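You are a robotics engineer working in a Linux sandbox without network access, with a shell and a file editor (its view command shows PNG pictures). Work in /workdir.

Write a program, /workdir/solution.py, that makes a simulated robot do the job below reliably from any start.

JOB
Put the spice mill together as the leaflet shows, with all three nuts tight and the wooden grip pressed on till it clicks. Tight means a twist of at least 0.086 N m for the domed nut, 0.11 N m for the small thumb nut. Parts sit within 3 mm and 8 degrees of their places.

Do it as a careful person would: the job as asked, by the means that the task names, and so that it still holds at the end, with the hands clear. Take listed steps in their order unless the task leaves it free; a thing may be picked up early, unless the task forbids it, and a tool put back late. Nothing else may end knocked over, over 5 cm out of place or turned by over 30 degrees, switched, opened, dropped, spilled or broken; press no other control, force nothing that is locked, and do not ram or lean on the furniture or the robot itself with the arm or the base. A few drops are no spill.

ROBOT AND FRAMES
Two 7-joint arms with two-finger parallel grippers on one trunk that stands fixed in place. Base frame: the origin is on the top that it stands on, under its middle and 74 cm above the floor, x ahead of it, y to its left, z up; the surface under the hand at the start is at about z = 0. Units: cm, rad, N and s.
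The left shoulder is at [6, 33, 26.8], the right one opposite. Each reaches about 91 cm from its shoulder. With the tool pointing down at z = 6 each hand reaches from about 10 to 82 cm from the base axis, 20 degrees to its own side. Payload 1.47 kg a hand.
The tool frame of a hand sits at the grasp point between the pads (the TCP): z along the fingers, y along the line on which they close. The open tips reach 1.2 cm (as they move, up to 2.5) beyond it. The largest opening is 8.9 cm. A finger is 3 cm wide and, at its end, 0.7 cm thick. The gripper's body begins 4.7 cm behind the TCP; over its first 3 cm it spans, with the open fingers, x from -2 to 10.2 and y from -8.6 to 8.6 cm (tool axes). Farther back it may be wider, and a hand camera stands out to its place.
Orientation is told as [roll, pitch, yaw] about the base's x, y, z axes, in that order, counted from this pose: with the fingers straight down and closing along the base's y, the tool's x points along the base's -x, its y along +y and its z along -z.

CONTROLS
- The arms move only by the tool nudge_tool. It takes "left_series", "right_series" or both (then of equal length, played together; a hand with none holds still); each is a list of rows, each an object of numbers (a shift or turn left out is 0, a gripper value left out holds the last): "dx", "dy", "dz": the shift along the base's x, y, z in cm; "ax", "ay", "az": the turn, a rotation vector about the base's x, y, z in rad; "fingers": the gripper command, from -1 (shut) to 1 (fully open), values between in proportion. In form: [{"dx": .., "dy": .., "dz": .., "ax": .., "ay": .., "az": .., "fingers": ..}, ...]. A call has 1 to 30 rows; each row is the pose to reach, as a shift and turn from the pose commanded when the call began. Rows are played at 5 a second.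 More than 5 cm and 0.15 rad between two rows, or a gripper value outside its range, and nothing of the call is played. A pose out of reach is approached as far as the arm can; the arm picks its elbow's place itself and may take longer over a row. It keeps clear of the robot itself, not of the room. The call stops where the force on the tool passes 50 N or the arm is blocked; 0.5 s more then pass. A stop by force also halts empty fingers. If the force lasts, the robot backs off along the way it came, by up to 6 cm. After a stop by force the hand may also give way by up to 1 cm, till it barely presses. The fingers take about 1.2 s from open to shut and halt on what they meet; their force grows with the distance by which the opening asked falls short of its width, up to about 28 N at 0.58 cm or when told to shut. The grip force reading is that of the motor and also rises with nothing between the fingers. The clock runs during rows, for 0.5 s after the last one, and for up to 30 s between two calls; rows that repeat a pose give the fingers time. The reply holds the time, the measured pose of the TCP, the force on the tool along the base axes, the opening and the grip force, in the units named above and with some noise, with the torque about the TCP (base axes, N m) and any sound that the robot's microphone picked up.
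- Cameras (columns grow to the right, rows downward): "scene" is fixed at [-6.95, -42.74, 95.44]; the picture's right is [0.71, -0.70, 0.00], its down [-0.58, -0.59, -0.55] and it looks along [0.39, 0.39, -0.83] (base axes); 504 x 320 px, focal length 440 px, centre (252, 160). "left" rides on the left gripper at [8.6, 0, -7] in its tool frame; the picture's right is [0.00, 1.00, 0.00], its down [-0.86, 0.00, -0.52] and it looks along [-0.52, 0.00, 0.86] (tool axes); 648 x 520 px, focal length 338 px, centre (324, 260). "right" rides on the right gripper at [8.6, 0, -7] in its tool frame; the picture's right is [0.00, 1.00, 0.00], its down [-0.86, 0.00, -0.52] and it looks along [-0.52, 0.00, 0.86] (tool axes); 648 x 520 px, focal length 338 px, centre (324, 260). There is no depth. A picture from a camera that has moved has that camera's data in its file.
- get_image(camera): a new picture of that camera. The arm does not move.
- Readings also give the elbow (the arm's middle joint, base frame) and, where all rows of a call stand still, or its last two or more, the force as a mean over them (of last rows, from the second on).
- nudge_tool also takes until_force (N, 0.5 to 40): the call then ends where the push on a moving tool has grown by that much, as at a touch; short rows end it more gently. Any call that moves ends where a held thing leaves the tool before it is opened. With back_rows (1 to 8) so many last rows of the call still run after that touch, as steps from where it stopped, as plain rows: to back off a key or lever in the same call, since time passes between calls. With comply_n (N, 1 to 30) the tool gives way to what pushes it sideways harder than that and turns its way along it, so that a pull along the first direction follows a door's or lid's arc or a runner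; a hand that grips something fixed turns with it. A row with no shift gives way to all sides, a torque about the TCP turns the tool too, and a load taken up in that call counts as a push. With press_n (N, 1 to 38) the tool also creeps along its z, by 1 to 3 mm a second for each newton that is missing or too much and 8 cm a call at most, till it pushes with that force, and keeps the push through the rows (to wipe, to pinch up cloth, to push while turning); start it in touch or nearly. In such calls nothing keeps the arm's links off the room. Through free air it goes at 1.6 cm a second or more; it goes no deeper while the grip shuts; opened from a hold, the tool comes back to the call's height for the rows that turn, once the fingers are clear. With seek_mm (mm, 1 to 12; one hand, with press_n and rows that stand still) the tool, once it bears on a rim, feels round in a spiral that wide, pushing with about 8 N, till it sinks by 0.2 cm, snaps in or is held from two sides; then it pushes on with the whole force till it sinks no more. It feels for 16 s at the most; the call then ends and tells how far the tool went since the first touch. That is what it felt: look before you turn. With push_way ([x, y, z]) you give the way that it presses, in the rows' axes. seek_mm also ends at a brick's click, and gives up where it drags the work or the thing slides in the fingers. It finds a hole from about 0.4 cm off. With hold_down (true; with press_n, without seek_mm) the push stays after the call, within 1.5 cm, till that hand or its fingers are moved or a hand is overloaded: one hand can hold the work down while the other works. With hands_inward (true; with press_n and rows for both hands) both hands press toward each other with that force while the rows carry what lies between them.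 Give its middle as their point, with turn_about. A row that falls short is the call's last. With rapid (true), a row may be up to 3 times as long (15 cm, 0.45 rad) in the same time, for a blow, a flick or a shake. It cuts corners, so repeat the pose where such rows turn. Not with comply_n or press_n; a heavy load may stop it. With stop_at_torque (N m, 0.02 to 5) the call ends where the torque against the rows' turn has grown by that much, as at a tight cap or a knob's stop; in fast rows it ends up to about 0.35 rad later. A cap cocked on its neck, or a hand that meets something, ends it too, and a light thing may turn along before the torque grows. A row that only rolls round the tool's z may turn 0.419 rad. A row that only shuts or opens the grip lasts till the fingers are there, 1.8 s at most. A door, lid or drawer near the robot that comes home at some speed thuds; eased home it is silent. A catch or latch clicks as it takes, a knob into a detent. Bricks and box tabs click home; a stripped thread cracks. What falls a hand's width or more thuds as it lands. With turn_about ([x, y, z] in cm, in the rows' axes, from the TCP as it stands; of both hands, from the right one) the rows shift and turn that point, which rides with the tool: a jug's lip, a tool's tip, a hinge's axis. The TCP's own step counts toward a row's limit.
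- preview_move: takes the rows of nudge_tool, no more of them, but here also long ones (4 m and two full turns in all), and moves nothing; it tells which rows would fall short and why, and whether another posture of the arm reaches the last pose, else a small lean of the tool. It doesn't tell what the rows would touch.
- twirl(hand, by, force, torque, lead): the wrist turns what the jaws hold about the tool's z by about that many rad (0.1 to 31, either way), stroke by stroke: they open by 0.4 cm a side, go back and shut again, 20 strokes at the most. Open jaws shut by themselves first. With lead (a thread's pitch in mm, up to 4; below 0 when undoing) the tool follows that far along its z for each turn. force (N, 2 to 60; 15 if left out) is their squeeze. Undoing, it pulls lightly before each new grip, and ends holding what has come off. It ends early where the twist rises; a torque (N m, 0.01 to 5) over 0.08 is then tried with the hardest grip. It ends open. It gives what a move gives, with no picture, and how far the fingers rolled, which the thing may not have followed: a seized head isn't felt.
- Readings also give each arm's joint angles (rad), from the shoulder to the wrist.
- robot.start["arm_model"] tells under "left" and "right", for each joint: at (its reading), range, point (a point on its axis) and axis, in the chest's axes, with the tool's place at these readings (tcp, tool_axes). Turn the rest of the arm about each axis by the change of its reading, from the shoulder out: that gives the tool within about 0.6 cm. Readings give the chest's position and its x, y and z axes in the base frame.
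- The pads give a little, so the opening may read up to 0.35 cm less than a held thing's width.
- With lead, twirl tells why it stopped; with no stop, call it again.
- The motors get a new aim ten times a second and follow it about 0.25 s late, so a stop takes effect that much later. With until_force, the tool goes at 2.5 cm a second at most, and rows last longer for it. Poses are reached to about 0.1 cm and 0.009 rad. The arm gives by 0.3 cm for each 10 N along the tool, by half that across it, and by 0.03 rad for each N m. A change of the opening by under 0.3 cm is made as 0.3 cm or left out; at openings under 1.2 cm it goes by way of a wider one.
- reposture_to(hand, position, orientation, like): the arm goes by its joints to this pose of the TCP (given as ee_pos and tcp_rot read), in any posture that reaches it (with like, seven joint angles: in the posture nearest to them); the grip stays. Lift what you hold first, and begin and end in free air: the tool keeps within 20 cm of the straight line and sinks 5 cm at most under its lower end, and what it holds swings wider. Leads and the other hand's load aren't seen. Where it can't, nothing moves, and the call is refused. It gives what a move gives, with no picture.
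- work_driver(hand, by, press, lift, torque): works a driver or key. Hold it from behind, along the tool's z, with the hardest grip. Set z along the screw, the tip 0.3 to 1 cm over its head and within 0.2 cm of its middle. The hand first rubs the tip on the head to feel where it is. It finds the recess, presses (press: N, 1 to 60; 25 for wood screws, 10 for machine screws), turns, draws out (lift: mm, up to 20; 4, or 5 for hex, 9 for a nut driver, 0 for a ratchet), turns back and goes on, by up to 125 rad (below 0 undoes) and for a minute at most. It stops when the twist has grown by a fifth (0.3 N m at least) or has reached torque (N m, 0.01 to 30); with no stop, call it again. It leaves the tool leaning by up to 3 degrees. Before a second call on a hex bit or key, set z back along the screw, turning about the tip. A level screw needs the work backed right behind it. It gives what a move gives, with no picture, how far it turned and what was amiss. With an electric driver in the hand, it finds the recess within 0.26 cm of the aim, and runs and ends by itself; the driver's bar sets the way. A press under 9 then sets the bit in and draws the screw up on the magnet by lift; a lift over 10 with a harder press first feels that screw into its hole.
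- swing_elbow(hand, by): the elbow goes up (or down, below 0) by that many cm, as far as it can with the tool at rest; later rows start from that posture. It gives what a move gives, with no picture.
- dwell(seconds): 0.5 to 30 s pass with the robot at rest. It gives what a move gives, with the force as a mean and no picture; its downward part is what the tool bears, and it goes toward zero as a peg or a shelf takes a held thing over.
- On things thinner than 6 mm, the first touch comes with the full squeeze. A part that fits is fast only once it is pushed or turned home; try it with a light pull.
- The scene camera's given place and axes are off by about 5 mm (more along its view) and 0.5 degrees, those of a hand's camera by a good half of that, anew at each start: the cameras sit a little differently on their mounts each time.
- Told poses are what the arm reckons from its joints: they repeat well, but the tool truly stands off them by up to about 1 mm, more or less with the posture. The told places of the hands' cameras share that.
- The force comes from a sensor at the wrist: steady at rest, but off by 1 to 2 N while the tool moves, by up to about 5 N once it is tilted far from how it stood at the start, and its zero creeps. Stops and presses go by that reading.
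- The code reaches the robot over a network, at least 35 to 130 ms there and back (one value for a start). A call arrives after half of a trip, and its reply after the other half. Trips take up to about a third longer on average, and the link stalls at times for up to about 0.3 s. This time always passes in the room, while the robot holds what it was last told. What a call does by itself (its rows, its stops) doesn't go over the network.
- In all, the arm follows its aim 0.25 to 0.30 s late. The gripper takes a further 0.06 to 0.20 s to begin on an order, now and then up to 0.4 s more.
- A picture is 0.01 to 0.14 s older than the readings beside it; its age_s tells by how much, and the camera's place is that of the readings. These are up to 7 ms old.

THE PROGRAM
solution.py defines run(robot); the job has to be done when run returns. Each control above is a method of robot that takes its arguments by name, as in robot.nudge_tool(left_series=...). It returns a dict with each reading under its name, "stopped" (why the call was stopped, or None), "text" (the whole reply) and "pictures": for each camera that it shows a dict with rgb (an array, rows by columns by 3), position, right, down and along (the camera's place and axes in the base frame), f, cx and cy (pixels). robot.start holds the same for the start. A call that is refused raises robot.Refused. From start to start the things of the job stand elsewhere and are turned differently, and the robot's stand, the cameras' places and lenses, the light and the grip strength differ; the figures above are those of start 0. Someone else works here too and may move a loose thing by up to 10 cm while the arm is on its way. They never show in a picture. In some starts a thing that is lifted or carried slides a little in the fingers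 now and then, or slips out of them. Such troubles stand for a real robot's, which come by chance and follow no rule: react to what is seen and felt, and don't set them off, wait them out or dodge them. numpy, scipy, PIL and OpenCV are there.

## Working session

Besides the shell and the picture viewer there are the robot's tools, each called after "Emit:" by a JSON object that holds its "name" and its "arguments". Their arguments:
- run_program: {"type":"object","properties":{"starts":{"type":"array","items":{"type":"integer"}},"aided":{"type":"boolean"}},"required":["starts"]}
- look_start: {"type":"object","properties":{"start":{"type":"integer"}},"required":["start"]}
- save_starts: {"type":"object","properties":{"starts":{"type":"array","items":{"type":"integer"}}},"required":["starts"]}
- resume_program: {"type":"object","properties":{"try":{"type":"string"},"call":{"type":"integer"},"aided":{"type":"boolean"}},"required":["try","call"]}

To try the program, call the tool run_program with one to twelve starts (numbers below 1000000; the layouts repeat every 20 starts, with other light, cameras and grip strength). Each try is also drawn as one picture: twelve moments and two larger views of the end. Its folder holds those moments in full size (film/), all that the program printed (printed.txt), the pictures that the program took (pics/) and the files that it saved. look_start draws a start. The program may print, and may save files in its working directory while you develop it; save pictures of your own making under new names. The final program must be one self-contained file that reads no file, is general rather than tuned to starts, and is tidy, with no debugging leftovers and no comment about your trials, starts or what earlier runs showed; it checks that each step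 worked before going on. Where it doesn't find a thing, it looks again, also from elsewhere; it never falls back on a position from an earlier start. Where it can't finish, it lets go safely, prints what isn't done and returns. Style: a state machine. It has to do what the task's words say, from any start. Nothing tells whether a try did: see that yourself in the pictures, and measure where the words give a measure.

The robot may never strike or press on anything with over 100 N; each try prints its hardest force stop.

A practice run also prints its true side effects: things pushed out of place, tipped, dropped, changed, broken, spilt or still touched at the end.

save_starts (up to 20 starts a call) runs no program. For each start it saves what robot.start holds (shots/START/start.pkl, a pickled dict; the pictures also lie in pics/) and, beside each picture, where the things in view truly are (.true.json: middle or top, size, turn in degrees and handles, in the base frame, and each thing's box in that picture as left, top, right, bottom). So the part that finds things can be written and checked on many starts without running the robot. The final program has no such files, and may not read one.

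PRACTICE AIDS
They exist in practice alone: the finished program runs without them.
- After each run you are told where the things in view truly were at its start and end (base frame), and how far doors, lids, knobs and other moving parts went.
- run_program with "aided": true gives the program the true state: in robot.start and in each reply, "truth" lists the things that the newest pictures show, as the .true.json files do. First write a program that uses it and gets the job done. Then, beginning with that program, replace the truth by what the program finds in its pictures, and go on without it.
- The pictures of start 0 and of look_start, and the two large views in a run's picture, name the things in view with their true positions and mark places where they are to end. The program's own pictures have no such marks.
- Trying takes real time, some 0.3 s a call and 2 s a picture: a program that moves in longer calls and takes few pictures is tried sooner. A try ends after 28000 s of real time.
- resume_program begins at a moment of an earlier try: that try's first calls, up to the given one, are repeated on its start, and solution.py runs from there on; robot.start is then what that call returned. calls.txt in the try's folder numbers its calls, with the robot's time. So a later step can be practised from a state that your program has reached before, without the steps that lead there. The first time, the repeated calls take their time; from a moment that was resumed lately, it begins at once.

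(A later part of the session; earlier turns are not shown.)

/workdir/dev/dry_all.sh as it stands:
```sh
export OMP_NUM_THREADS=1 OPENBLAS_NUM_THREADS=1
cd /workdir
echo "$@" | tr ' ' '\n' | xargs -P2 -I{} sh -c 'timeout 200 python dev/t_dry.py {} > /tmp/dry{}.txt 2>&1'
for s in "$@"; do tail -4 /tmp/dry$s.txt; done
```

```bash
cd /workdir; cat src/80_plans.py
```

```text
# ---------------------------------------------------------------- the leaflet's steps, and how to hold the parts for them

@dataclass(frozen=True)
class Step:
    name: str
    seat: tuple  # the part's place on its base
    guide: str  # what it is lined up with
    stages: tuple  # the heights over its seat at which it is lined up
    yaws: tuple = ()  # how it may be turned on its base; for a nut, how the hand may be turned
    drop: float = 0.0  # how far it may slide into its seat after it is let go
    lean: float = 0.55  # how far the hand may lean
    sweep: float = 0.0  # the stroke with which a nut is screwed on
    torque: float = 0.0
    base: str = "box"


QUARTER = np.pi / 2
STEPS = [
    Step("drawer", (-2.1, 0, 1.2), "box", (0,), yaws=(0,), lean=0.3),
    Step("spindle", (0, 0, 4.9), "box", (3.2,), yaws=tuple(circle(4)), lean=0.8),
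    Step("cone", (0, 0, BOX_TOP), "spindle", (11.6,), drop=1.1, lean=0.8),
    Step("ring", (0, 0, BOX_TOP), "spindle", (11.6, 2.6), yaws=tuple(circle(2)), lean=0.8),
    Step("hopper", (0, 0, 8), "spindle", (7.7, 2.1), yaws=tuple(circle(2)), lean=0),
    Step("left thumb nut", (0, STUD_Y, 8.5), "box", (1.6,), yaws=(-QUARTER, QUARTER), lean=0, sweep=2.04, torque=0.16),
    Step("right thumb nut", (0, -STUD_Y, 8.5), "box", (1.6,), yaws=(QUARTER, -QUARTER), lean=0, sweep=2.04, torque=0.16),
    Step("cover", (0, 0, 12.4), "spindle", (6.4,)),
    Step("collar", (0, 0, 15), "spindle", (3.8,), drop=0.3, lean=0.8),
    Step("crank", (0, 0, 16), "spindle", (2.8,), yaws=(-QUARTER,), drop=0.2, lean=0.8),
    Step("washer", (0, 0, 17), "spindle", (1.8,), drop=0.35),
    Step("domed nut", (0, 0, 17.3), "spindle", (1.5,), yaws=(1.3, 1.3 + QUARTER), lean=0, sweep=2.04, torque=0.14),
    Step("grip", (PIN_X, 0, 0.4), "crank", (2.6,), lean=1.1, base="crank"),
]
# Where the drawer is, from its seat: before the box, with its end on the plinth, just inside, and when it is let go.
DRAWER_OUT, DRAWER_ON_PLINTH, DRAWER_ENTERED, DRAWER_LET_GO = np.array([(-10.4, 0, 0.5), (-9.62, 0, 0.03), (-8.2, 0, 0.05), (-3.6, 0, 0.1)])
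PITCH = 0.1
THREAD_STARTED = {"thumb nut": 0.88, "domed nut": 0.75}  # the height over its seat under which a nut has its thread

# How a part may be tipped when it is put down.
UPRIGHT, LYING, UPSIDE_DOWN = (0,), (QUARTER, -QUARTER), (np.pi,)
ANYHOW = UPRIGHT + LYING + UPSIDE_DOWN


@dataclass(frozen=True)
class Band:
    """A strip at which a part can be pinched, from so many sides."""
    width: float
    bottom: float
    top: float
    sides: tuple = tuple(circle(24))
    x: float = 0.0
    cost: float = 0.0


ACROSS = (0, np.pi)
BANDS = {
    "drawer": [Band(5.6, 1.0, 2.8, ACROSS, -2.4), Band(5.6, 1.0, 2.8, ACROSS, 1), Band(5.6, 1.0, 2.8, ACROSS, 3.8, 0.5)],
    "spindle": [Band(1.2, 9.2, 11.2), Band(1.2, 5.5, 7.5, cost=0.5)],
    "cone": [Band(3.1, 0, 0.8)],
    "ring": [Band(4.8, 0.8, 2)],
    "hopper": [Band(7.8, 4.25, 5)],
    "thumb nut": [Band(2.16, 1.1, 2), Band(1.2, 0, 0.95, cost=0.3)],
    "cover": [Band(2.36, 1.55, 2.6)],
    "collar": [Band(2.6, 0, 1)],
    "crank": [Band(2.2, 0, 1, ACROSS), Band(2.2, 0.55, 1, (QUARTER, -QUARTER), cost=0.8)]
             + [Band(1.6, 0, 0.52, ACROSS, x, 1.5) for x in (3, 4.7, 6.4)],
    "washer": [Band(2.3, 0, 0.3)],
    "domed nut": [Band(2.56, 0, 1.05)],
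    "grip": [Band(2.56, 1.18, 2.6)],
}


@dataclass(frozen=True)
class Pinch:
    """The band's middle lies `aside` from the pads' middle and `depth` behind the tips."""
    band: Band
    lean: float
    aside: float
    depth: float
    cost: float

    def pose(self, spin, thing):
        R = thing.R @ tool_axes(spin, self.lean)
        middle = thing.at([self.band.x, 0, (self.band.bottom + self.band.top) / 2])
        return middle - R @ [self.aside, 0, tip_reach(self.band.width) - self.depth], R


@lru_cache(None)
def pinches(band, lean):
    """The places on the pads for a band at this lean, the surest first."""
    length, found = band.top - band.bottom, []
    line = np.outer(np.linspace(-0.5, 0.5, 21) * length, tool_axes(0, lean)[2])
    for aside, depth in product((0, *both(0.4), *both(0.7), *both(1)), (-0.25, -0.15, -0.05, 0.05, 0.15, 0.25, 0.4, 0.6, 0.9, 1.3)):
        bite = length * np.mean((np.abs(aside + line[:, 0]) < 1.4) & (depth - line[:, 2] > 0.15 * abs(np.sin(lean))))
        if bite >= min(0.27, 0.7 * length):
            cost = band.cost + 1.3 * max(1 - bite / min(length, 0.9), 0) + 0.25 * abs(aside) + 0.1 * abs(depth - 0.6)
            found.append(Pinch(band, lean, aside, depth, cost))
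    return sorted(found, key=lambda pinch: pinch.cost)


@lru_cache(None)
def suits(kind, pinch, spin):
    """Whether the gripper touches the part at the band alone."""
    part, width = Thing(SHAPES[kind], np.eye(3), np.zeros(3)), pinch.band.width
    p, R = pinch.pose(spin, part)
    P = part.dots(1500)
    return (Blocks(finger_blocks(width + 0.12), R, p).distance(P).min() > 0
            and Blocks(finger_blocks(width + 1), R, p).distance(P).min() > 0.12
            and Blocks(palm_blocks(width), R, p).distance(P).min() > 0.5)


def way_out(R):
    """The most upward direction in which open fingers can leave a part."""
    return unit(UP - R[2, 1] * R[:, 1])


def strokes(hand, centre, first, sweep, opening):
    """Two strokes on a nut: open, turn back to the first yaw, shut, and turn on while following the thread."""
    poses, p, yaw = [], centre.copy(), first - sweep / 2 + wrap(heading(hand.R @ DOWN) - first + sweep / 2)
    for _ in range(2):
        poses += [(p, tool_axes(yaw - 0.004), opening), (p, tool_axes(yaw), opening)]
        poses += [(p, tool_axes(a), opening) for a in np.linspace(yaw, first, int(abs(first - yaw) / 0.41) + 2)[1:]]
        poses += [(p, tool_axes(first + 0.004), SHUT), (p, tool_axes(first), SHUT)]
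        turned = np.linspace(0, sweep, int(sweep / 0.41) + 2)[1:]
        poses += [(p - UP * PITCH * a / (2 * np.pi), tool_axes(first - a), SHUT) for a in turned]
        p, yaw = poses[-1][0], first - sweep
    return poses


@dataclass
class Goal:
    cost: float
    thing: Thing  # a seat is given in its base's frame
    q: np.ndarray
    drop: float = 0.0


@dataclass
class Plan:
    cost: float
    hand: Hand
    pinch: Pinch
    spin: float
    opening: float
    q: np.ndarray
    goal: Goal
    to_seat: bool
    troubles: int = 0


class Planner:
    """Chooses the hand and the grasp that take a part to its seat, or else to a place from where it can be taken there."""

    def __init__(self, rig, step, failed):
        self.rig, self.bench, self.step, self.kind, self.failed = rig, rig.bench, step, KIND[step.name], failed
        self.ground, self.shape = self.bench.ground(step.name), SHAPES[self.kind]
        self.postures, self.goals, self.prospects = {}, {}, {}

    def plan(self):
        part = self.bench.things[self.step.name]
        return (self.search(part) or self.search(part, UPRIGHT) or self.search(part, LYING)
                or self.search(part, UPSIDE_DOWN) or self.search(part, ANYHOW))

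    def leads_on(self, thing):
        """Whether the part could be taken on from this place on the table."""
        key = *np.round(thing.middle), *np.round(thing.R[:, 2] if self.kind in ROUND else thing.R.ravel(), 1)
        if key not in self.prospects:
            if tilt(thing.R) > 2:
                self.prospects[key] = self.search(thing, LYING, True)
            else:
                self.prospects[key] = self.search(thing, (), True) or tilt(thing.R) > 1 and self.search(thing, UPRIGHT, True)
        return bool(self.prospects[key])

    def posture(self, hand, p, R, sweep=0.0):
        key = hand.side, sweep, *np.round(p / 4), *np.round(R, 2).ravel()
        if key not in self.postures:
            q = hand.reach(p, R, self.ground, hand.other.blocks(hand.other.home_q), sweep)
            can_lift = q is not None and hand.chain.inverse(np.array([*p[:2], max(p[2], 35)]), R, q) is not None
            self.postures[key] = q if can_lift else None
        return self.postures[key]

    def room(self, p, R, width):
        """How much room the fingers have to their sides at a grasp, or 0."""
        fingers = np.r_[finger_dots(width), finger_dots(min(width + 0.7, WIDEST))] @ R.T + p
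        if fingers[:, 2].min() < 0.05 or self.ground.gap(fingers, 0.2) < 0.05 or self.ground.gap(palm_dots(width + 1) @ R.T + p, 0.9) < 0.6:
            return 0
        fingers = np.vstack([fingers + way_out(R) * rise for rise in (0, 1.5, 3.5)])
        return max((room for room in (0.2, 0.5, 0.9) if self.ground.gap(fingers, room) >= 0.05), default=0)

    def search(self, part, tips=(), any_will_do=False):
        """The best plan that takes the part to its seat, or with tips to the table, where it is put down in one of these ways."""
        if self.step.sweep and not tips and tilt(part.R) > 0.01:
            return None
        turns, best = [], None
        for band in BANDS[self.kind]:
            for spin, lean in product(band.sides, np.arange(-16, 17) * np.pi / 16):
                R = part.R @ tool_axes(spin, lean)
                wanted = any(np.cos(tip + lean) > 0.45 for tip in tips) if tips else abs(lean) <= self.step.lean
                if wanted and R[2, 2] < -0.45 and abs(R[2, 1]) < 0.7:
                    retried = sum(distance(p, part.middle) < 3 and angle_between(R, old) < 0.35 for p, old, _ in self.failed)
                    turns.append((1.5 * (1 + R[2, 2]) + 0.8 * abs(R[2, 1]) + 0.15 * abs(lean) + retried, band, spin, lean))
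        for turn_cost, band, spin, lean in sorted(turns, key=lambda entry: entry[0]):
            for pinch in pinches(band, lean):
                cost = turn_cost + pinch.cost
                if best and (any_will_do or cost > best.cost - 0.1):
                    break
                if not suits(self.kind, pinch, 0 if self.kind in ROUND else spin):
                    continue
                p, R = pinch.pose(spin, part)
                room = self.room(p, R, band.width)
                for hand in self.rig.hands if room else ():
                    q = self.posture(hand, p, R)
                    if q is None:
                        continue
                    total = cost + {0.2: 1.0, 0.5: 0.3, 0.9: 0}[room] + hand.strain(p, q) + 0.3 * sum(old is hand for *_, old in self.failed)
                    if not best or total < best.cost:
                        goal = self.table_goal(hand, pinch, spin, tips) if tips else self.seat_goal(hand, pinch, spin)
                        if goal and (not best or total + goal.cost < best.cost):
                            opening = min(band.width + 0.7 + 1.5 * (room - 0.2), WIDEST)
                            best = Plan(total + goal.cost, hand, pinch, spin, opening, q, goal, not tips)
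        return best

    def lift_needed(self, p, R, width):
        """By how much the opened gripper would cut into what stands there."""
        width = min(width + 0.6, WIDEST)
        return max(0.04 - self.ground.gap(finger_dots(width) @ R.T + p, 0.2), 0.2 - self.ground.gap(palm_dots(width) @ R.T + p, 0.5), 0)

    def seat_goal(self, hand, pinch, spin):
        step, base = self.step, self.bench.things[self.step.base]
        if step.sweep and (pinch.aside or pinch.band.cost) or step.name == "domed nut" and hand.side != "left":
            return None
        seat = step.seat + DRAWER_LET_GO * (step.name == "drawer")
        ways, options = step.yaws or circle(12), []
        for rank, way in enumerate(ways):
            thing = Thing(self.shape, about_z(way + step.sweep / 2 - spin * (self.kind in ROUND)), seat)
            key = hand.side, pinch, way, spin * (self.kind not in ROUND)
            if key not in self.goals:
                p, R = pinch.pose(spin, thing.placed(base.R, base.t))
                drop = 0 if step.sweep else self.lift_needed(p, R, pinch.band.width)
                q = self.posture(hand, p + UP * step.stages[0] / 2, R, step.sweep) if drop <= step.drop else None
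                self.goals[key] = drop, q
            drop, q = self.goals[key]
            if q is not None:
                options.append(Goal(0.5 * drop + hand.chain.strain(q) + 1.5 * rank * bool(step.sweep), thing, q, drop))
        return min(options, key=lambda goal: goal.cost, default=None)

    @cached_property
    def spots(self):
        """Free places on the table or on a board, the most roomy and central first."""
        P = np.stack(np.meshgrid(np.arange(17, 48), np.arange(-45, 46), [0.0]), -1).reshape(-1, 3)
        radius = round(self.shape.radius) + 1
        for board in self.bench.boards:
            P[(np.abs(board.own(P)[:, :2]) < board.shape.hi[:2] - radius).all(1), 2] = BOARD_TOP
        cost = 0.05 * np.linalg.norm(P - [26, 0, 0], axis=1) + 99 * (self.ground.height(P, radius) > P[:, 2] + 0.1)
        for room, height in ((2, 0.1), (4, 1), (8, 5)):
            cost += self.ground.height(P, radius + room) > P[:, 2] + height
        for place, *_ in self.failed:
            cost += 2 * (np.linalg.norm(P - place, axis=1) < 6)
        spots = []
        for _ in range(5):
            spots += [P[cost.argmin()]] * bool(cost.min() < 99)
            cost[np.linalg.norm(P - P[cost.argmin()], axis=1) < 8] = 99
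        return spots

    def table_goal(self, hand, pinch, spin, tips):
        for (rank, spot), tip in product(enumerate(self.spots), tips):
            if np.cos(tip + pinch.lean) < 0.45:
                continue
            options, most = [], 0.05 if self.kind == "thumb nut" and tip == 0 else 0.7
            for way in circle(8):
                key = hand.side, pinch, rank, tip, way, spin * (self.kind not in ROUND)
                if key not in self.goals:
                    thing = resting(self.shape, about_z(way) @ about_y(tip) @ about_z(-spin), 0).moved(spot)
                    p, R = pinch.pose(spin, thing)
                    drop = self.lift_needed(p, R, pinch.band.width)
                    q = self.posture(hand, p, R) if drop <= most else None
                    self.goals[key] = None if q is None else (hand.strain(p, q) + 1.2 * drop, thing.t, q, drop)
                if self.goals[key]:
                    cost, t, q, drop = self.goals[key]
                    thing = Thing(self.shape, about_z(way) @ about_y(tip) @ about_z(-spin), t)
                    options.append(Goal(cost + 0.2 * rank + 0.3 * abs(tip + pinch.lean), thing, q, drop))
            for goal in sorted(options, key=lambda goal: goal.cost):
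                if tips is ANYHOW or self.leads_on(goal.thing):
                    return goal
        return None
```

```bash
cd /workdir; (bash dev/dry_all.sh 1 2 4 6 7 8 9 10 11 12 13 15 16 17 18 19 > /tmp/dry_all.txt 2>&1 &) ; sed -n 1,300p src/90_job.py
```

```text
# ---------------------------------------------------------------- the job

class State(Enum):
    SURVEY = auto()
    SQUARE_BOX = auto()
    NEXT_PART = auto()
    FIND = auto()
    SEARCH = auto()
    CHOOSE = auto()
    GRASP = auto()
    SET_DOWN = auto()
    CARRY = auto()
    LINE_UP = auto()
    SLIDE_IN = auto()
    PUSH_HOME = auto()
    INSERT = auto()
    START_THREAD = auto()
    SCREW = auto()
    PRESS_ON = auto()
    RELEASE = auto()
    CHECK = auto()
    RECOVER = auto()
    FINISH = auto()


# How often a state may be entered for one part.
LIMITS = {State.SURVEY: 3, State.SQUARE_BOX: 6, State.FIND: 24, State.SEARCH: 10, State.CARRY: 12, State.LINE_UP: 12,
          State.PUSH_HOME: 4, State.SCREW: 4, State.PRESS_ON: 4, State.RECOVER: 16}

# The left hand's places, yaws and leans for an overview of the table; the right hand's are their mirror images.
OVERVIEW = [((34, 3, 26), 0.1, 0.15), ((42, 37, 26), 1.3, 0.45), ((23, 56, 28), 1.9, 0.55),
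            ((20, 16, 29), 1.5, 0.2), ((25, 24, 28), 3.1, 0.3), ((31, 17, 26), 4.5, 0.6)]


class Job:
    def __init__(self, robot):
        self.bench = Bench()
        self.rig, self.things = Rig(robot, self.bench), self.bench.things
        self.left, self.right = self.rig.hands
        self.step, self.plan, self.stage, self.views = None, None, 0, []
        self.visits, self.failed, self.last_place = Counter(), [], None
        self.threaded = self.clicked = False

    @property
    def hand(self):
        return self.plan.hand

    @property
    def part(self):
        return self.things[self.step.name]

    def run(self, state=State.SURVEY):
        while state is not State.FINISH:
            self.visits[state] += 1
            if self.visits[state] > LIMITS.get(state, np.inf) or self.rig.calls > MOST_CALLS:
                break
            try:
                state = getattr(self, state.name.lower())()
            except Trouble as trouble:
                print(f"{state.name}: {trouble}")
                state = State.RECOVER
        self.finish()

    # ------------------------------------------------------------ looking

    def look(self, marks, shape, count, spans, slants, views=()):
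        """Adds pictures of some points from new sides, taken by the nearer hand if it can."""
        views, target = list(views), marks.mean(0)
        near = min(self.rig.hands, key=lambda hand: abs(hand.home[0][1] - target[1]))
        for _ in range(count):
            for hand in (near, near.other):
                hand.other.park()
                pose = hand.vantage(marks, shape, [view.eye for view in views], spans, slants)
                if pose:
                    views.append(hand.picture_from(*pose))
                    break
        if not views:
            raise Trouble("no place to look from")
        return views

    def overview(self, shift):
        views = []
        for hand in self.rig.hands:
            hand.other.park()
            own = []
            for (x, y, z), yaw, lean in OVERVIEW:
                p, R = np.array([x + shift, hand.sign * y, z + abs(shift)], float), tool_axes(hand.sign * yaw, lean)
                q = hand.reach(p, R, self.bench.ground(), hand.other.blocks())
                if q is not None:
                    own.append(hand.picture_from(p, R, q))
            hand.sight_in(own)
            views += own
        return views

    def survey(self):
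        self.things.clear()
        views = self.overview(3 * (self.visits[State.SURVEY] - 1))
        if not self.bench.find_fixtures(views):
            return State.SURVEY
        self.bench.find_parts(Relief(views, *TABLE, 0.25))
        self.bench.measure_all(views)
        for view in views:
            (self.left if view.side == "left" else self.right).mount = view.mount
        return State.SQUARE_BOX

    def find(self):
        if self.step.name not in self.things:
            return State.SEARCH
        self.last_place, self.views = self.part.middle, []
        for count in (2, 1):
            span = 19 + self.part.shape.radius
            self.views = self.look(self.part.dots(30), self.part.shape, count, (span, span + 5), (0.7, 0.5, 0.9), self.views)
            if not self.bench.locate(self.step.name, self.views):
                return State.SEARCH
            if tilt(self.part.R) < 0.03:
                break
        return State.CHOOSE

    def search(self):
        """Looks around the place where the part was last seen, and the next time all over the table."""
        name = self.step.name
        self.things.pop(name, None)
        if self.last_place is not None:
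            middle, self.last_place = self.last_place * [1, 1, 0], None
            marks = middle + [(x, y, 1.5) for x, y in product((-9, -3, 3, 9), repeat=2)]
            views = self.look(marks, None, 4, (34, 39), (0.3, 0.45))
            self.bench.find_parts(Relief(views, middle[:2] - 24, middle[:2] + 24, 0.2))
        else:
            views, across = [], 3 * (self.visits[State.SEARCH] % 3)
            for board, corner in product(self.bench.boards, [(9, 8), (9, -8), (-11, -9), (-11, 9)]):
                marks = board.t + [(corner[0] + x, corner[1] + y, 1.5) for x, y in product((-4, 4), repeat=2)]
                views = self.look(marks, None, 1, (31 + across, 38), (0.3, 0.45), views)
            self.bench.find_parts(Relief(views, *TABLE, 0.25))
            if name not in self.things:
                self.bench.mistaken.clear()
                self.bench.find_parts_anew(Relief(views + self.overview(across - 3), *TABLE, 0.25))
        return State.FIND

    # ------------------------------------------------------------ taking a part

    def square_box(self):
        """The drawer goes in from the front, so a box that faces away is turned by its seat ring."""
        box, ground = self.bench.box, self.bench.ground()
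        angle = np.clip(-heading(box.R), -1.7, 1.7)
        if abs(angle) < 0.35:
            return State.NEXT_PART
        p = box.t + UP * (BOX_TOP + 0.15 + tip_reach(6.4))
        options = [(hand, R, hand.reach(p, R, ground, hand.other.blocks(hand.other.home_q), -1.15 * angle))
                   for hand in self.rig.hands for R in map(tool_axes, circle(12))]
        hand, R, q = min((option for option in options if option[2] is not None), key=lambda option: Chain.strain(option[2]))
        hand.other.park()
        hand.travel(p + 6 * UP, R, q)
        hand.grip(7.8)
        if self.bench.follow_box([hand.picture()]) > 1:
            return State.SQUARE_BOX
        if hand.feel(p, 5, 0.3) > 0.3:
            raise Trouble("the fingers did not get round the seat ring")
        hand.grip(SHUT)
        shift = [0, np.clip(np.mean([board.t[1] for board in self.bench.boards]) - box.t[1], -3, 3), 0]
        hand.move(hand.p + shift + 0.1 * UP, step=0.5)
        hand.move(hand.p, about_z(1.1 * angle) @ R)
        hand.grip(7.8)
        hand.move(hand.p + 8 * UP)
        self.bench.move_box(box.moved(shift, about_z(angle)))
        self.bench.follow_box(self.look(self.bench.box.dots(30), box.shape, 2, (32, 37), (0.5, 0.3)))
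        return State.SQUARE_BOX

    def next_part(self):
        remaining = [step for step in STEPS if step.name not in self.bench.fitted]
        if not remaining:
            return State.FINISH
        self.step, self.plan = remaining[0], None
        self.visits, self.failed, self.last_place, self.threaded = Counter(), [], None, False
        return State.FIND

    def choose(self):
        self.plan = Planner(self.rig, self.step, self.failed).plan()
        if not self.plan:
            raise Trouble(f"no way to grasp the {self.step.name}")
        return State.GRASP

    def grasp(self):
        plan, hand, name, width = self.plan, self.hand, self.step.name, self.plan.pinch.band.width
        p, R = plan.pinch.pose(plan.spin, self.part)
        self.failed.append((self.part.middle, R, hand))
        above = way_out(R) * (self.part.skin[:, 2].max() - (p + tip_reach(width) * R[:, 2])[2] + 3.5)
        hand.other.park()
        hand.travel(p + above, R, plan.q)
        hand.grip(plan.opening)
        if not self.bench.confirm(name, hand.picture(), self.views):
            return State.FIND
        p, R = plan.pinch.pose(plan.spin, self.part)
        hand.move(p + above, R, 1.0)
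        if hand.feel(p, 4, 0.25) > 0.25:
            raise Trouble(f"the fingers met something beside the {name}")
        hand.grip(SHUT)
        if not -0.45 < hand.width - width < 0.3:
            raise Trouble(f"the fingers did not close on the {name}")
        centred = hand.p + hand.R[:, 1] * ((p - hand.p) @ hand.R[:, 1])
        hand.load = Load(name, width, self.part.within(R, centred))
        if hand.feel(hand.p + 3.5 * UP, 12, 0.35) > 0.5:
            hand.feel(p, 2, 0.2)
            hand.let_go(plan.opening)
            raise Trouble(f"the {name} did not come up")
        return State.CARRY if plan.to_seat else State.SET_DOWN

    def set_down(self):
        hand, goal = self.hand, self.plan.goal
        p, R = hand.pose_for(goal.thing)
        hand.other.park()
        hand.travel(p + 5 * UP, R, goal.q)
        hand.feel(p + UP * (goal.drop - 0.25), 2.5, 0.2)
        hand.let_go(min(hand.width + 1.2, WIDEST))
        hand.move(hand.p + 5 * UP)
        self.things[self.step.name] = goal.thing
        return State.FIND

    # ------------------------------------------------------------ putting it in

    def target(self, height=0.0, aside=(0, 0, 0)):
        """Where the part is wanted, at some height over its seat."""
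        step, base = self.step, self.things[self.step.base]
        thing = Thing(self.part.shape, self.plan.goal.thing.R, np.add(step.seat, aside)).placed(base.R, base.t).moved(height * UP)
        if step.guide == "spindle":
            spindle = self.things["spindle"]
            thing.t[:2] = spindle.at([0, 0, min(thing.middle[2], SPINDLE_TOP) - spindle.t[2]])[:2]
            if step.name == "crank":
                thing.R = about_z(wrap(heading(spindle.R) - heading(thing.R), QUARTER)) @ thing.R
        return thing

    def staged(self):
        return self.target(self.step.stages[self.stage], DRAWER_OUT * (self.step.name == "drawer"))

    def bring_helper(self, marks, poses=()):
        """Takes the other hand to where it sees these points, clear of the working arm in the given poses."""
        hand, helper = self.hand, self.hand.other
        postures = [hand.chain.inverse(p, R, hand.q, 0) for p, R in poses]
        obstacles = [blocks for q in postures if q is not None for blocks in hand.blocks(q)]
        pose = helper.vantage(marks, self.part.shape, [hand.p + hand.R @ CAMERA_AT], (23, 27, 32), (1.05, 0.85, 1.25), obstacles)
        if pose:
            helper.grip(SHUT)
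            helper.travel(*pose)

    def both_views(self):
        return [hand.picture() for hand in self.rig.hands if not hand.parked]

    def carry(self):
        hand, step, self.stage = self.hand, self.step, 0
        hand.other.park()
        staged = self.staged()
        p, R = hand.pose_for(staged)
        top = max(self.things[name].skin[:, 2].max() for name in ("box", *self.bench.fitted))
        hand.travel(p + UP * max(3, top + 2 - staged.t[2]), R, self.plan.goal.q)
        seat, _ = hand.pose_for(self.target(0, DRAWER_LET_GO * (step.name == "drawer")))
        carried, self.things[step.name] = self.part, staged
        lower = staged.dots(60)
        lower = lower[lower[:, 2] < staged.t[2] + 2.5]
        marks = np.r_[lower, np.linspace(staged.t - 0.7 * UP, staged.t - 2 * UP, len(lower))] if step.name != "drawer" else lower
        self.bring_helper(marks, [(p, R), (seat, R), (seat, about_z(-step.sweep / 2) @ R), (seat, about_z(-step.sweep) @ R)])
        self.things[step.name] = carried
        views = self.both_views()
        if self.bench.follow_box(views) > 1.5:
            return State.CARRY
        self.measure(views)
        return State.LINE_UP

    def measure(self, views):
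        """Measures the held part together with the mill, so that the cameras' errors cancel."""
        hand, load, kind = self.hand, self.hand.load, KIND[self.step.name]
        firm, loose = (grip_tie(hand.R[:, 1], self.part.R[:, 2], kind in ("hopper", "ring", "spindle"), free) for free in (False, True))
        slides = [(0, 0, 0), *product((-0.4, 0, 0.4), [0], (-0.4, 0.4, 0.8))]
        slid = best_of([refine(self.part.moved(hand.R @ slide), views, (3, 2, 1.5), firm) for slide in slides], views)
        pivots = [turn(angle * hand.R[:, 1]) for angle in (0, *both(0.15), *both(0.3))]
        pivoted = best_of([refine(slid.moved(R=R), views, (4, 3, 2, 1.5), loose) for R in pivots], views)
        part, tie = (pivoted, loose) if support(pivoted, views)[0] > support(slid, views)[0] + 0.04 else (slid, firm)
        part, = self.bench.measure_mill(views, [part], [tie])
        if support(part, views)[0] < 0.35:
            raise Trouble(f"the {load.name} is not seen in the hand")
        load.thing = (keyed(kind, part, views) if kind in KEYS else part).within(hand.R, hand.p)
        if self.step.name == "crank":
            self.things["spindle"] = keyed("spindle", self.things["spindle"], views)
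        hand.read()

    def line_up(self):
        hand = self.hand
        p, R = hand.pose_for(self.staged())
        hand.move(np.array([*p[:2], hand.p[2]]), R, 1.0)
        if hand.feel(p, 3, 0.4) > 0.3:
            raise Trouble(f"the {self.step.name} touched too early")
        for _ in range(3):
            self.measure(self.both_views())
            staged = self.staged()
            miss = distance(self.part.t, staged.t) + 3 * angle_between(self.part.R, staged.R)
            hand.move(*hand.pose_for(staged), 1.0)
            if miss < 0.25:
                break
        return State.SLIDE_IN if self.step.name == "drawer" else State.INSERT

    def slide_in(self):
        hand, out = self.hand, self.hand.p
```

```bash
cd /workdir; sed -n 300,530p src/90_job.py
```

```text
        hand, out = self.hand, self.hand.p
        aside = [(0, 0, 0), (0, 0, -0.15), (0, 0.17, -0.05), (0, -0.17, -0.05), (0, 0, 0.12)][(self.visits[State.SLIDE_IN] - 1) % 5]
        plinth, entered, inside = (hand.pose_for(self.target(0, place + aside))[0]
                                   for place in (DRAWER_ON_PLINTH, DRAWER_ENTERED, DRAWER_LET_GO))
        hand.feel(np.array([*plinth[:2], out[2]]), 3, 0.15)
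        hand.feel(plinth, 3, 0.1)
        if hand.feel(entered, 3.5, 0.15) > 0.5 or hand.feel(inside, 7, 0.2) > 1.8:
            hand.move(np.array([*out[:2], hand.p[2]]), step=1.0)
            hand.move(out, step=1.0)
            return State.LINE_UP
        hand.let_go(hand.width + 1.2)
        hand.move(hand.p + 4 * UP)
        return State.PUSH_HOME

    def push_home(self):
        """Pushes the drawer in by its knob; where the fingers come to a stop tells whether it is home."""
        hand, seat = self.hand, self.target()
        knob = np.array([-7.0, 0, 1.0 + tip_reach(0)])
        before = self.part.at(knob - [0.9, 0, 0])
        hand.move(np.array([*before[:2], hand.p[2]]), seat.R @ tool_axes(self.plan.spin))
        hand.grip(SHUT)
        hand.feel(before, 3, 0.3)
        hand.feel(seat.at(knob + [0.7, 0, 0]), 2 + 2 * self.visits[State.PUSH_HOME], 0.15)
        stop = hand.p
        hand.move(hand.p - seat.R[:, 0])
        hand.move(hand.p + 11 * UP)
        self.bench.follow_box(self.both_views())
        seat = self.target()
        short = knob[0] - seat.own(stop)[0]
        self.things["drawer"] = seat.moved(-max(short, 0) * seat.R[:, 0])
        if short < -0.45:
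            return State.SEARCH
        return State.PUSH_HOME if short > 0.22 else self.done()

    def stir(self, radius, angle, force):
        """Moves the part about under a light push, so that it finds its hole."""
        hand, part = self.hand, self.part
        phases = [*circle(10)[1:], 0]
        poses = [hand.pose_for(Thing(part.shape, about_z(angle * np.sin(a)) @ part.R,
                                     part.t + radius * np.array([np.cos(2 * a), np.sin(2 * a), 0]) * (a > 0))) for a in phases]
        hand.play(poses, press_n=force, push_way=[0, 0, -1])

    def insert(self):
        hand, step, free = self.hand, self.step, self.hand.force[2]
        last = self.stage + 1 == len(step.stages)
        height = (self.plan.goal.drop or -0.15) if last else step.stages[self.stage + 1]
        p, start = hand.pose_for(self.target(height))[0], hand.p
        allowed = 0.2 - min(height, 0) + (1.1 if step.sweep else 0.15 if step.name == "grip" else 0)
        force = float(np.clip(3 + free, 1.5, 8))
        for radius, angle in ((0.07, 0.05), (0.14, 0.1), (0.22, 0.16), (0.1, 0.2), (0, 0)):
            if hand.p[2] - p[2] < 0.05 or hand.feel(p) < allowed:
                if not last:
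                    self.stage += 1
                    return State.LINE_UP
                return State.START_THREAD if step.sweep else State.PRESS_ON if step.name == "grip" else State.RELEASE
            if radius:
                self.stir(radius, angle * (KIND[step.name] not in ROUND), force)
                p[:2] = hand.p[:2]
        hand.move(np.array([*hand.p[:2], start[2]]), step=1.0)
        return State.LINE_UP

    def release(self):
        hand = self.hand
        if self.step.name == "crank":
            hand.move(*hand.pose_for(Thing(self.part.shape, self.bench.box.R @ self.plan.goal.thing.R, self.part.t)))
        hand.let_go(min(hand.width + 0.8, WIDEST))
        hand.feel(hand.p + 2.5 * UP, 5, 0.4)
        hand.grip(min(hand.width + 2, WIDEST))
        hand.move(hand.p + 3 * UP)
        return State.CHECK

    # ------------------------------------------------------------ nuts and grip

    def cage_crank(self):
        """The other hand's fingers stand on both sides of the crank, so that it cannot swing."""
        helper, crank, box = self.hand.other, self.things["crank"], self.bench.box

        def pose(way):
            R = tool_axes(way + np.pi, -1.0)
            return box.t + about_z(way) @ [8.3, 0, 15.3] - tip_reach(2.2) * R[:, 2], R

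        p, R = pose(heading(crank.R))
        q = helper.reach(p - 11 * R[:, 2], R, self.bench.ground(), self.hand.blocks())
        if q is None:
            raise Trouble("no way to hold the crank")
        helper.travel(p - 11 * R[:, 2], R, q)
        helper.grip(6)
        if helper.feel(p, 4, 0.4) > 0.5:
            raise Trouble("the fingers did not get round the crank")
        helper.grip(2.2)
        helper.move(*pose(heading(box.R) - QUARTER), 0.5)

    def uncage_crank(self):
        helper = self.hand.other
        helper.grip(5)
        helper.move(helper.p - 11 * helper.R[:, 2])
        self.things["crank"] = Thing(SHAPES["crank"], self.bench.box.R @ about_z(-QUARTER), self.things["crank"].t)

    def start_thread(self):
        hand, step, nut, start = self.hand, self.step, self.part, self.hand.p
        poses = [hand.pose_for(Thing(nut.shape, about_z(-a) @ nut.R, nut.t)) for a in np.linspace(0, step.sweep, 19)[1:]]
        hand.play(poses, press_n=4, push_way=[0, 0, -1])
        if self.part.t[2] > self.target().t[2] + THREAD_STARTED[KIND[step.name]]:
            hand.move(start + 1.0 * UP, step=0.5)
            return State.LINE_UP
        hand.load, self.threaded = None, True
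        return State.SCREW

    def screw(self):
        hand, step, nut = self.hand, self.step, self.part
        first = heading(self.bench.box.R @ self.plan.goal.thing.R) + self.plan.spin
        centre = self.plan.pinch.pose(self.plan.spin, Thing(nut.shape, np.eye(3), nut.t))[0]
        lowest = centre[2] - (nut.t[2] - step.seat[2])
        if distance(hand.p, centre) > 1:
            hand.travel(centre + 5 * UP, tool_axes(first), self.plan.goal.q)
            hand.grip(hand.width + 1.4)
            hand.feel(centre, 4, 0.25)
        if step.name == "domed nut":
            self.cage_crank()
        tight = False
        for _ in range(24):
            stopped = hand.play(strokes(hand, centre, first, step.sweep, self.plan.pinch.band.width + 0.7), stop_at_torque=0.08)
            centre += [*np.clip(0.008 * hand.force[:2], -0.08, 0.08), 0]
            centre[2] = max(centre[2] - (not stopped) * PITCH * step.sweep / np.pi, lowest)
            tight = stopped and self.tighten(first - step.sweep)
            if tight:
                break
        hand.grip(self.plan.pinch.band.width + 0.8)
        hand.move(hand.p + 5 * UP)
        if step.name == "domed nut":
            self.uncage_crank()
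        self.things[step.name] = self.target()
        return State.CHECK if tight else State.SCREW

    def tighten(self, last):
        """Turns on in small steps, as far as the stroke allows, until the wrist feels the twist that is asked."""
        hand = self.hand
        for _ in range(8):
            if hand.width > self.plan.pinch.band.width + 0.2 or wrap(heading(hand.R @ DOWN) - last) < -0.1:
                break
            hand.play([(hand.p, about_z(-a) @ hand.R) for a in (0.03, 0.06, 0.06, 0.06)])
            if hand.torque[2] > self.step.torque:
                return True
        return False

    def press_on(self):
        hand, self.rig.heard = self.hand, ""
        if not hand.load:
            top = self.part.at([0, 0, 3.5]) + tip_reach(0) * UP
            R = tool_axes(heading(hand.R @ DOWN))
            hand.move(top + 4 * UP, R)
            hand.grip(SHUT)
            hand.feel(top - 0.5 * UP, 3, 0.2)
        for force in (10, 16, 22) if hand.load else (14, 22, 28, 34, 40):
            hand.feel(hand.p - (0.4 + 0.04 * force) * UP, force, 0.1)
            if "snap" in self.rig.heard or "click" in self.rig.heard:
                self.clicked = True
                break
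        if hand.load:
            return State.RELEASE
        hand.move(hand.p + 5 * UP)
        return State.CHECK

    # ------------------------------------------------------------ checking and ending

    def check(self):
        step, kind = self.step, KIND[self.step.name]
        if step.sweep:
            self.bring_helper(self.part.dots(40))
        self.views = views = self.both_views()
        self.bench.follow_box(views)
        self.bench.measure_mill(views)
        seat = self.target()
        if step.name == "crank":
            seat.R = self.bench.box.R @ self.plan.goal.thing.R
        tie = SWINGING if step.name == "crank" else STANDING
        seated = refine(seat, views, (3, 2, 1.5), tie)
        raised = best_of([refine(seat.moved(s * UP), views, (3, 2, 1.5), tie) for s in (0.5, 0.9, 1.3, 1.8, 2.4, 3)], views)
        self.hand.other.park()
        if raised.t[2] > seat.t[2] + 0.45 and support(raised, views)[0] > max(support(seated, views)[0] + 0.08, 0.45):
            self.things[step.name] = raised
            return State.SCREW if step.sweep else State.CHOOSE
        if support(seated, views)[0] < 0.35:
            self.threaded = False
            return State.SEARCH
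        self.things[step.name] = seated if kind in ("spindle", "crank") else seat
        return State.PRESS_ON if step.name == "grip" and not self.clicked else self.done()

    def done(self):
        self.bench.fitted.append(self.step.name)
        return State.NEXT_PART

    def put_aside(self):
        """Plans to put the held part down anywhere."""
        goal = Planner(self.rig, self.step, []).table_goal(self.hand, self.plan.pinch, self.plan.spin, ANYHOW)
        if goal:
            self.plan.goal, self.plan.to_seat = goal, False

    def recover(self):
        if self.plan and self.hand.load:
            self.plan.troubles += 1
            if self.plan.troubles > 2:
                self.put_aside()
            return State.CARRY if self.plan.to_seat else State.SET_DOWN
        for hand in self.rig.hands:
            if not hand.parked:
                hand.grip(min(hand.width + 0.8, WIDEST))
                hand.feel(hand.p + 5 * way_out(hand.R), 8, 0.5)
        if not self.step:
            return State.SQUARE_BOX if "box" in self.things else State.SURVEY
        return State.SCREW if self.threaded else State.FIND

    def finish(self):
        for hand in self.rig.hands:
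            with suppress(Trouble):
                if hand.load:
                    self.put_aside()
                    if not self.plan.to_seat:
                        self.set_down()
            with suppress(Trouble):
                hand.park()
        undone = [step.name for step in STEPS if step.name not in self.bench.fitted]
        print(f"Not done: {', '.join(undone)}." if undone else "The spice mill is put together.")


def run(robot):
    Job(robot).run()
```

```bash
cd /workdir; cat src/70_hands.py src/debug.py
```

```text
# ---------------------------------------------------------------- moving the arms

SHUT = 0.0
MOST_CALLS = 2500


class Trouble(Exception):
    """A step did not go as meant."""


@dataclass
class Load:
    name: str
    width: float
    thing: Thing  # in the tool's frame


class Rig:
    def __init__(self, robot, bench):
        self.robot, self.bench, self.reply, self.calls, self.heard = robot, bench, robot.start, 0, ""
        self.hands = [Hand(self, side) for side in ("left", "right")]
        self.hands[0].other, self.hands[1].other = self.hands[::-1]

    def call(self, control, **arguments):
        self.calls += 1
        try:
            self.reply = getattr(self.robot, control)(**arguments)
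        except self.robot.Refused as refusal:
            raise Trouble(f"refused: {refusal}") from None
        self.heard += str(self.reply.get("heard") or "")
        for hand in self.hands:
            hand.read()
        return self.reply["stopped"]


class Hand:
    def __init__(self, rig, side):
        self.rig, self.bench, self.side, self.chain = rig, rig.bench, side, Chain(rig.robot.start, side)
        self.sign = 1 if side == "left" else -1
        self.mount, self.load, self.other = np.zeros(6), None, None
        self.shoulder = Block(both(9.5), both(9.5), (17, 36), at=self.chain.points[0] * [1, 1, 0])
        self.home = np.array([20, 55 * self.sign, 32]), tool_axes(-2.15 * self.sign)
        self.home_q = next(self.chain.postures(*self.home))
        self.read()

    def read(self):
        def reading(key):
            return np.array(self.rig.reply[f"{self.side}_{key}"], float)

        self.p, self.R, self.q = reading("ee_pos"), from_angles(reading("tcp_rot")), reading("joint angles")
        self.width, self.force, self.torque = float(reading("grip_width")), reading("ft_force"), reading("ft_torque")
        if self.load:
            self.bench.things[self.load.name] = self.load.thing.placed(self.R, self.p)

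    def pose_for(self, thing):
        """The tool's pose that brings the held part to this pose."""
        R = thing.R @ self.load.thing.R.T
        return thing.t - R @ self.load.thing.t, R

    def blocks(self, q=None):
        p, R = (self.p, self.R) if q is None else self.chain.forward(q)[:2]
        return [Blocks(finger_blocks(self.width) + palm_blocks(self.width), R, p),
                Blocks(self.chain.link_blocks(self.q if q is None else q) + [self.shoulder])]

    def picture(self):
        picture = self.rig.robot.get_image(camera=self.side)["pictures"][self.side]
        own = [Blocks(finger_blocks(self.width) + palm_blocks(self.width)[-4:], self.R, self.p, 0.06),
               Blocks(self.chain.link_blocks(self.q)[:2])]
        return View(picture, self.side, self.mount, own + self.other.blocks(), self.bench.things)

    def sight_in(self, views):
        """Corrects the camera's mount by where its pictures, the last from this pose, show the fingertips."""
        told = views[-1].project(self.p + self.R @ [1.29, 0, tip_reach(self.width)])
        miss = (told - fingertips(views, told)) * 12 / views[-1].f
        if np.linalg.norm(miss) < 1:
            self.mount = self.mount + np.linalg.solve(UNKNOWN_MOUNT, 300 ** 2 * miss @ AT_TIPS)
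        for view in views:
            view.set_mount(self.mount)

    def fits(self, q, ground, obstacles, margin=1.5):
        """Whether the arm keeps clear of the things, of itself and of the obstacles in this posture."""
        p, R, joints, _ = self.chain.forward(q)
        palm = palm_dots(4.0)[::3] @ R.T + p
        limb = np.r_[np.linspace(joints[3], joints[4], 7), np.linspace(joints[4], p - 19 * R[:, 2], 4)]
        return (ground.gap(limb, 6) > 5.5 and Blocks(self.chain.link_blocks(q)[:2]).distance(palm).min() > 1.5
                and all(blocks.distance(palm).min() > margin and blocks.distance(limb).min() > margin + 4.5
                        for blocks in [Blocks([CAMERA_STAND]), *obstacles]))

    def strain(self, p, q):
        """How awkward a posture is, with the hand at p."""
        return self.chain.strain(q) + 0.05 * max(-self.sign * p[1] - 5, 0)

    def reach(self, p, R, ground, obstacles, sweep=0.0, margin=1.5):
        """A posture for the pose from which the wrist can still turn clockwise by `sweep`, or None."""
        for q in self.chain.postures(p, R):
            wrist = q[6] - sweep * self.chain.forward(q)[3][6, 2]
            if abs(wrist) < 2.98 and self.fits(q, ground, obstacles, margin):
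                return q
        return None

    def route(self, p, R, q):
        """How high to rise before and after the swing to a pose so that it is free, with the posture after it."""
        ground, obstacles = self.bench.ground(self.load and self.load.name), self.other.blocks()
        width, berth = round(self.width, 1), 2.5 if distance(p, self.p) < 25 else 5
        dots = np.vstack([finger_dots(width)[::5], palm_dots(width)[::2], *([self.load.thing.dots(100)] if self.load else [])])

        def free(q):
            tcp, tool, _, _ = self.chain.forward(q)
            radius = berth if min(distance(tcp[:2], p[:2]), distance(tcp[:2], self.p[:2])) > 8 else 2.5
            return ground.gap(dots @ tool.T + tcp, radius) > 2.5 and self.fits(q, ground, obstacles, 0.5)

        for height in (0, 16, 22, 28, 34, 40, 46):
            start, end = (np.array([*point[:2], max(point[2], height)]) for point in (self.p, p))
            first, last = self.chain.inverse(start, self.R, self.q, 0), self.chain.inverse(end, R, q)
            if first is not None and last is not None:
                if all(map(free, np.linspace(first, last, 8 + int(distance(start, end) / 4 + 4 * np.abs(last - first).max())))):
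                    return start, end, last
        return None

    def travel(self, p, R, q):
        """Swings to a pose by the joints, in legs that are short enough for the arm to take them as planned."""
        start, end, q = self.route(p, R, q) or (*(np.array([*point[:2], max(point[2], 34)]) for point in (self.p, p)), q)
        if start[2] > self.p[2] + 0.1:
            self.move(start)
        bow = distance(self.chain.forward((self.q + q) / 2)[0], (self.p + end) / 2)
        for posture in np.linspace(self.q, q, 2 + int(np.sqrt(bow / 12)))[1:-1]:
            self.repose(*self.chain.forward(posture)[:2], posture)
        self.repose(end, R, q)
        if end[2] > p[2] + 0.1:
            self.move(p, R)

    def repose(self, p, R, q):
        stopped = self.rig.call("reposture_to", hand=self.side, position=[float(x) for x in p],
                                orientation=[float(x) for x in to_angles(R)], like=[float(x) for x in q])
        self.mind_load()
        if stopped or distance(self.p, p) > 1:
            raise Trouble(f"the {self.side} arm did not get there: {stopped}")

    @property
    def parked(self):
        return distance(self.p, self.home[0]) < 1 and angle_between(self.R, self.home[1]) < 0.1

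    def park(self):
        if not self.parked:
            self.travel(*self.home, self.home_q)

    def mind_load(self):
        if self.load and self.width < self.load.width * 0.5:
            name, self.load = self.load.name, None
            raise Trouble(f"the {name} slipped out")

    def play(self, poses, **options):
        """Plays poses, each with an opening or without, and tells whether the call was stopped."""
        rows = []
        for p, R, *opening in poses:
            row = dict(zip(("dx", "dy", "dz", "ax", "ay", "az"), [*(p - self.p), *turn_vector(R @ self.R.T)]))
            row.update({"fingers": np.clip(2 * width / WIDEST - 1, -1, 1) for width in opening})
            rows.append({key: float(value) for key, value in row.items()})
        stopped = self.rig.call("nudge_tool", **{f"{self.side}_series": rows}, **options)
        self.mind_load()
        if "out of reach" in self.rig.reply["text"]:
            raise Trouble(f"the {self.side} arm fell short")
        return bool(stopped)

    def grip(self, width):
        self.play([(self.p, self.R, width)] * 2)

    def let_go(self, width):
        self.load = None
        self.grip(width)

    def line(self, p, R, step):
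        swivel = turn_vector(R @ self.R.T)
        count = int(max(distance(p, self.p) / step, np.linalg.norm(swivel) / 0.12)) + 1
        return [(self.p + (p - self.p) * s, turn(swivel * s) @ self.R) for s in np.arange(1, count + 1) / count]

    def move(self, p, R=None, step=2.5):
        """A straight move through free air."""
        R = self.R if R is None else R
        poses = self.line(p, R, step) + [(p, R)] * 2
        for k in range(0, len(poses), 30):
            if self.play(poses[k:k + 30]):
                raise Trouble(f"the {self.side} hand was stopped: {self.rig.reply['stopped']}")
        if distance(self.p, p) > 0.6:
            raise Trouble(f"the {self.side} arm fell short")

    def feel(self, p, force=3.0, step=0.15):
        """A straight move that ends at a touch; tells how much of the way is left."""
        way = unit(p - self.p)
        for _ in range(int(distance(p, self.p) / step / 28) + 1):
            if self.play(self.line(p, self.R, step)[:30], until_force=force):
                break
        return (p - self.p) @ way

    def vantage(self, marks, shape, eyes, spans, slants, obstacles=()):
        """The pose and posture for the best look at some points, from another side than the other eyes, or None."""
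        target, ground, body = marks.mean(0), self.bench.ground(), self.other.blocks()
        options = []
        for span, slant, bearing, upright in product(spans, slants, circle(18), (False, True)):
            p, R = camera_pose(target, span, bearing, slant, upright)
            alike = [1 - abs(np.sin(bearing - np.arctan2(*(eye - target)[1::-1]))) for eye in eyes]
            cost = 2 * max(alike, default=0) + 0.04 * span + 0.4 * abs(slant - slants[0]) + 0.5 * (1 + R[2, 2])
            options.append((cost + 0.04 * angle_between(R, self.R), p, R))
        good = []
        for cost, p, R in sorted(options, key=lambda option: option[0]):
            bound = min((option[0] for option in good), default=np.inf)
            if cost > bound:
                break
            if ground.gap(np.r_[finger_dots(0.5)[::5], palm_dots(0.5)[::2]] @ R.T + p, 2.5) < 2.5:
                continue
            eye = p + R @ CAMERA_AT
            cost += 4 * np.mean(~in_sight(marks + 0.7 * unit(eye - marks), eye, body, self.bench.things, shape))
            q = self.reach(p, R, ground, [*body, *obstacles], margin=2.5) if cost < bound else None
            if q is not None and cost + self.chain.strain(q) < bound and self.route(p, R, q):
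                good.append((cost + self.chain.strain(q), p, R, q))
        return good[-1][1:] if good else None

    def picture_from(self, p, R, q):
        self.travel(p, R, q)
        if abs(self.width - 0.5) > 0.3:
            self.grip(0.5)
        return self.picture()


# ================================================================ development harness
import os, pickle, time, traceback

cv2.setNumThreads(1)
RESUME = None
STOP_AFTER = None
TRUE = {'spice mill box': 'box', 'spice drawer': 'drawer', 'mill spindle': 'spindle', 'cone burr': 'cone', 'ring burr': 'ring',
        'red hopper': 'hopper', 'hopper cover': 'cover', 'spacer collar': 'collar', 'iron crank': 'crank', 'crank washer': 'washer',
        'small thumb nut': 'thumb nut', 'domed nut': 'domed nut', 'wooden crank grip': 'grip'}
SHAPE_NAME = {id(shape): name for name, shape in SHAPES.items()}


def pack(t):
    return SHAPE_NAME.get(id(t.shape)) or t.shape.solids[0].hi, t.R, t.t


def unpack(p):
    shape = SHAPES[p[0]] if isinstance(p[0], str) else Shape([Block(both(p[0][0]), both(p[0][1]), (0, p[0][2]))], gap=5)
    return Thing(shape, p[1], p[2])


def snapshot(job):
    b = job.bench
    return dict(things={n: pack(t) for n, t in b.things.items()}, boards=[pack(t) for t in b.boards], fitted=list(b.fitted),
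                woods=b.woods, mistaken=[pack(t) for t in b.mistaken], mounts=[h.mount for h in job.rig.hands],
                reply={k: v for k, v in job.rig.reply.items() if k != 'pictures'})


def restore(job, s):
    b = job.bench
    b.things.clear()
    b.things.update({n: unpack(p) for n, p in s['things'].items()})
    b.boards, b.fitted, b.woods, b.mistaken = [unpack(p) for p in s['boards']], list(s['fitted']), s['woods'], [unpack(p) for p in s['mistaken']]
    job.rig.reply = s['reply']
    for h, m in zip(job.rig.hands, s['mounts']):
        h.mount = m
        h.read()


class Recorder:
    def __init__(self, robot, n=0, start=None):
        self.robot, self.n, self.Refused, self.truth, self.clock = robot, n, robot.Refused, [], 0
        self.start = {**(start or {}), **robot.start}
        self.tape, self.log = open('tape.pkl', 'wb'), open('log.txt', 'w')
        self.keep('start', {}, self.start)

    def say(self, text):
        self.log.write(text + '\n')
        self.log.flush()

    def keep(self, control, arguments, reply):
        r = {k: v for k, v in reply.items() if k != 'pictures'}
        r['pictures'] = {s: {k: v for k, v in p.items() if k != 'rgb'} for s, p in reply.get('pictures', {}).items()}
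        pickle.dump((self.n, control, arguments, r), self.tape)
        self.tape.flush()
        if control == 'get_image' and reply.get('truth'):
            self.truth = reply['truth']
        self.clock = reply.get('clock', self.clock)

    def __getattr__(self, control):
        def call(**a):
            self.n += 1
            try:
                r = getattr(self.robot, control)(**a)
            except self.robot.Refused as e:
                self.keep(control, a, {'refused': str(e)})
                self.say(f'    {self.n} {control} REFUSED {e}')
                raise
            self.keep(control, a, r)
            if control == 'get_image':
                self.say(f"    {self.n} pic {a['camera']}")
            else:
                s = a.get('hand') or ('left' if 'left_series' in a else 'right')
                rows = a.get(s + '_series', [])
                o = ' '.join(f'{k}={v:.2g}' for k, v in a.items() if isinstance(v, (int, float)))
                f = lambda k, n=2: ','.join(f'{x:.{n}f}' for x in r[f'{s}_{k}'])
                self.say(f"    {self.n} {s[0]} {len(rows) or control} {o} p {f('ee_pos')} r {f('tcp_rot')} w {r[s + '_grip_width']:.2f} F {f('ft_force', 1)} Tz {r[s + '_ft_torque'][2]:.3f}"
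                         + (f" STOP {r['stopped'][:60]}" if r['stopped'] else '') + (f" HEARD {r['heard']}" if r.get('heard') else ''))
            return r
        return call


def compare(job, truth, name):
    thing = job.things.get(name)
    found = [t for t in truth if TRUE.get(t['name']) == KIND.get(name, name)]
    if thing is None:
        return f'{name}: unknown'
    text = f"{name} at {np.round(thing.middle, 2)} tilt {np.degrees(tilt(thing.R)):.0f} yaw {np.degrees(heading(thing.R)):.0f}"
    if found:
        t = min(found, key=lambda t: distance(t['centre'], thing.middle))
        text += f" | err {np.round(thing.middle - t['centre'], 2)} tilt {t['tilt']} yaw {t['yaw'] + 90:.0f}"
    return text


def instrument(job, rec):
    def wrapped(f, name):
        def g():
            if name == 'NEXT_PART':
                pickle.dump(snapshot(job), open(f'snap_{rec.n}.pkl', 'wb'))
                if STOP_AFTER in job.bench.fitted:
                    return State.FINISH
            t0, result = time.process_time(), 'TROUBLE'
            rec.say(f"[{rec.n} {rec.clock:.0f}s] {name} {job.step.name if job.step else ''}")
            try:
                result = f()
                return result
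            except Trouble as e:
                result = f'TROUBLE {e}'
                raise
            finally:
                text = f"  => {getattr(result, 'name', result)} cpu {time.process_time() - t0:.1f}"
                if name == 'CHOOSE' and job.plan:
                    p = job.plan
                    text += f" {p.hand.side} seat {p.to_seat} cost {p.cost:.1f} x {p.pinch.band.x} lean {p.pinch.lean:.2f} aside {p.pinch.aside} depth {p.pinch.depth} open {p.opening:.1f} drop {p.goal.drop:.2f}"
                elif name == 'SURVEY':
                    text += ''.join('\n     ' + compare(job, rec.truth, n) for n in ('box', *KIND))
                elif name != 'NEXT_PART':
                    text += ' ' + compare(job, rec.truth, job.step.name if job.step else 'box')
                rec.say(text)
        return g
    for state in State:
        if state is not State.FINISH:
            setattr(job, state.name.lower(), wrapped(getattr(job, state.name.lower()), state.name))


def run(robot):
    if RESUME:
        folder, n = RESUME
        rec = Recorder(robot, n, pickle.load(open('/workdir/shots/0/start.pkl', 'rb')))
    else:
        rec = Recorder(robot)
    job = Job(rec)
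    instrument(job, rec)
    try:
        if RESUME:
            restore(job, pickle.load(open(f'/workdir/runs/{folder}/snap_{n}.pkl', 'rb')))
        job.run(State.NEXT_PART if RESUME else State.SURVEY)
    except Exception:
        rec.say(traceback.format_exc())
        print(traceback.format_exc()[-600:])
```

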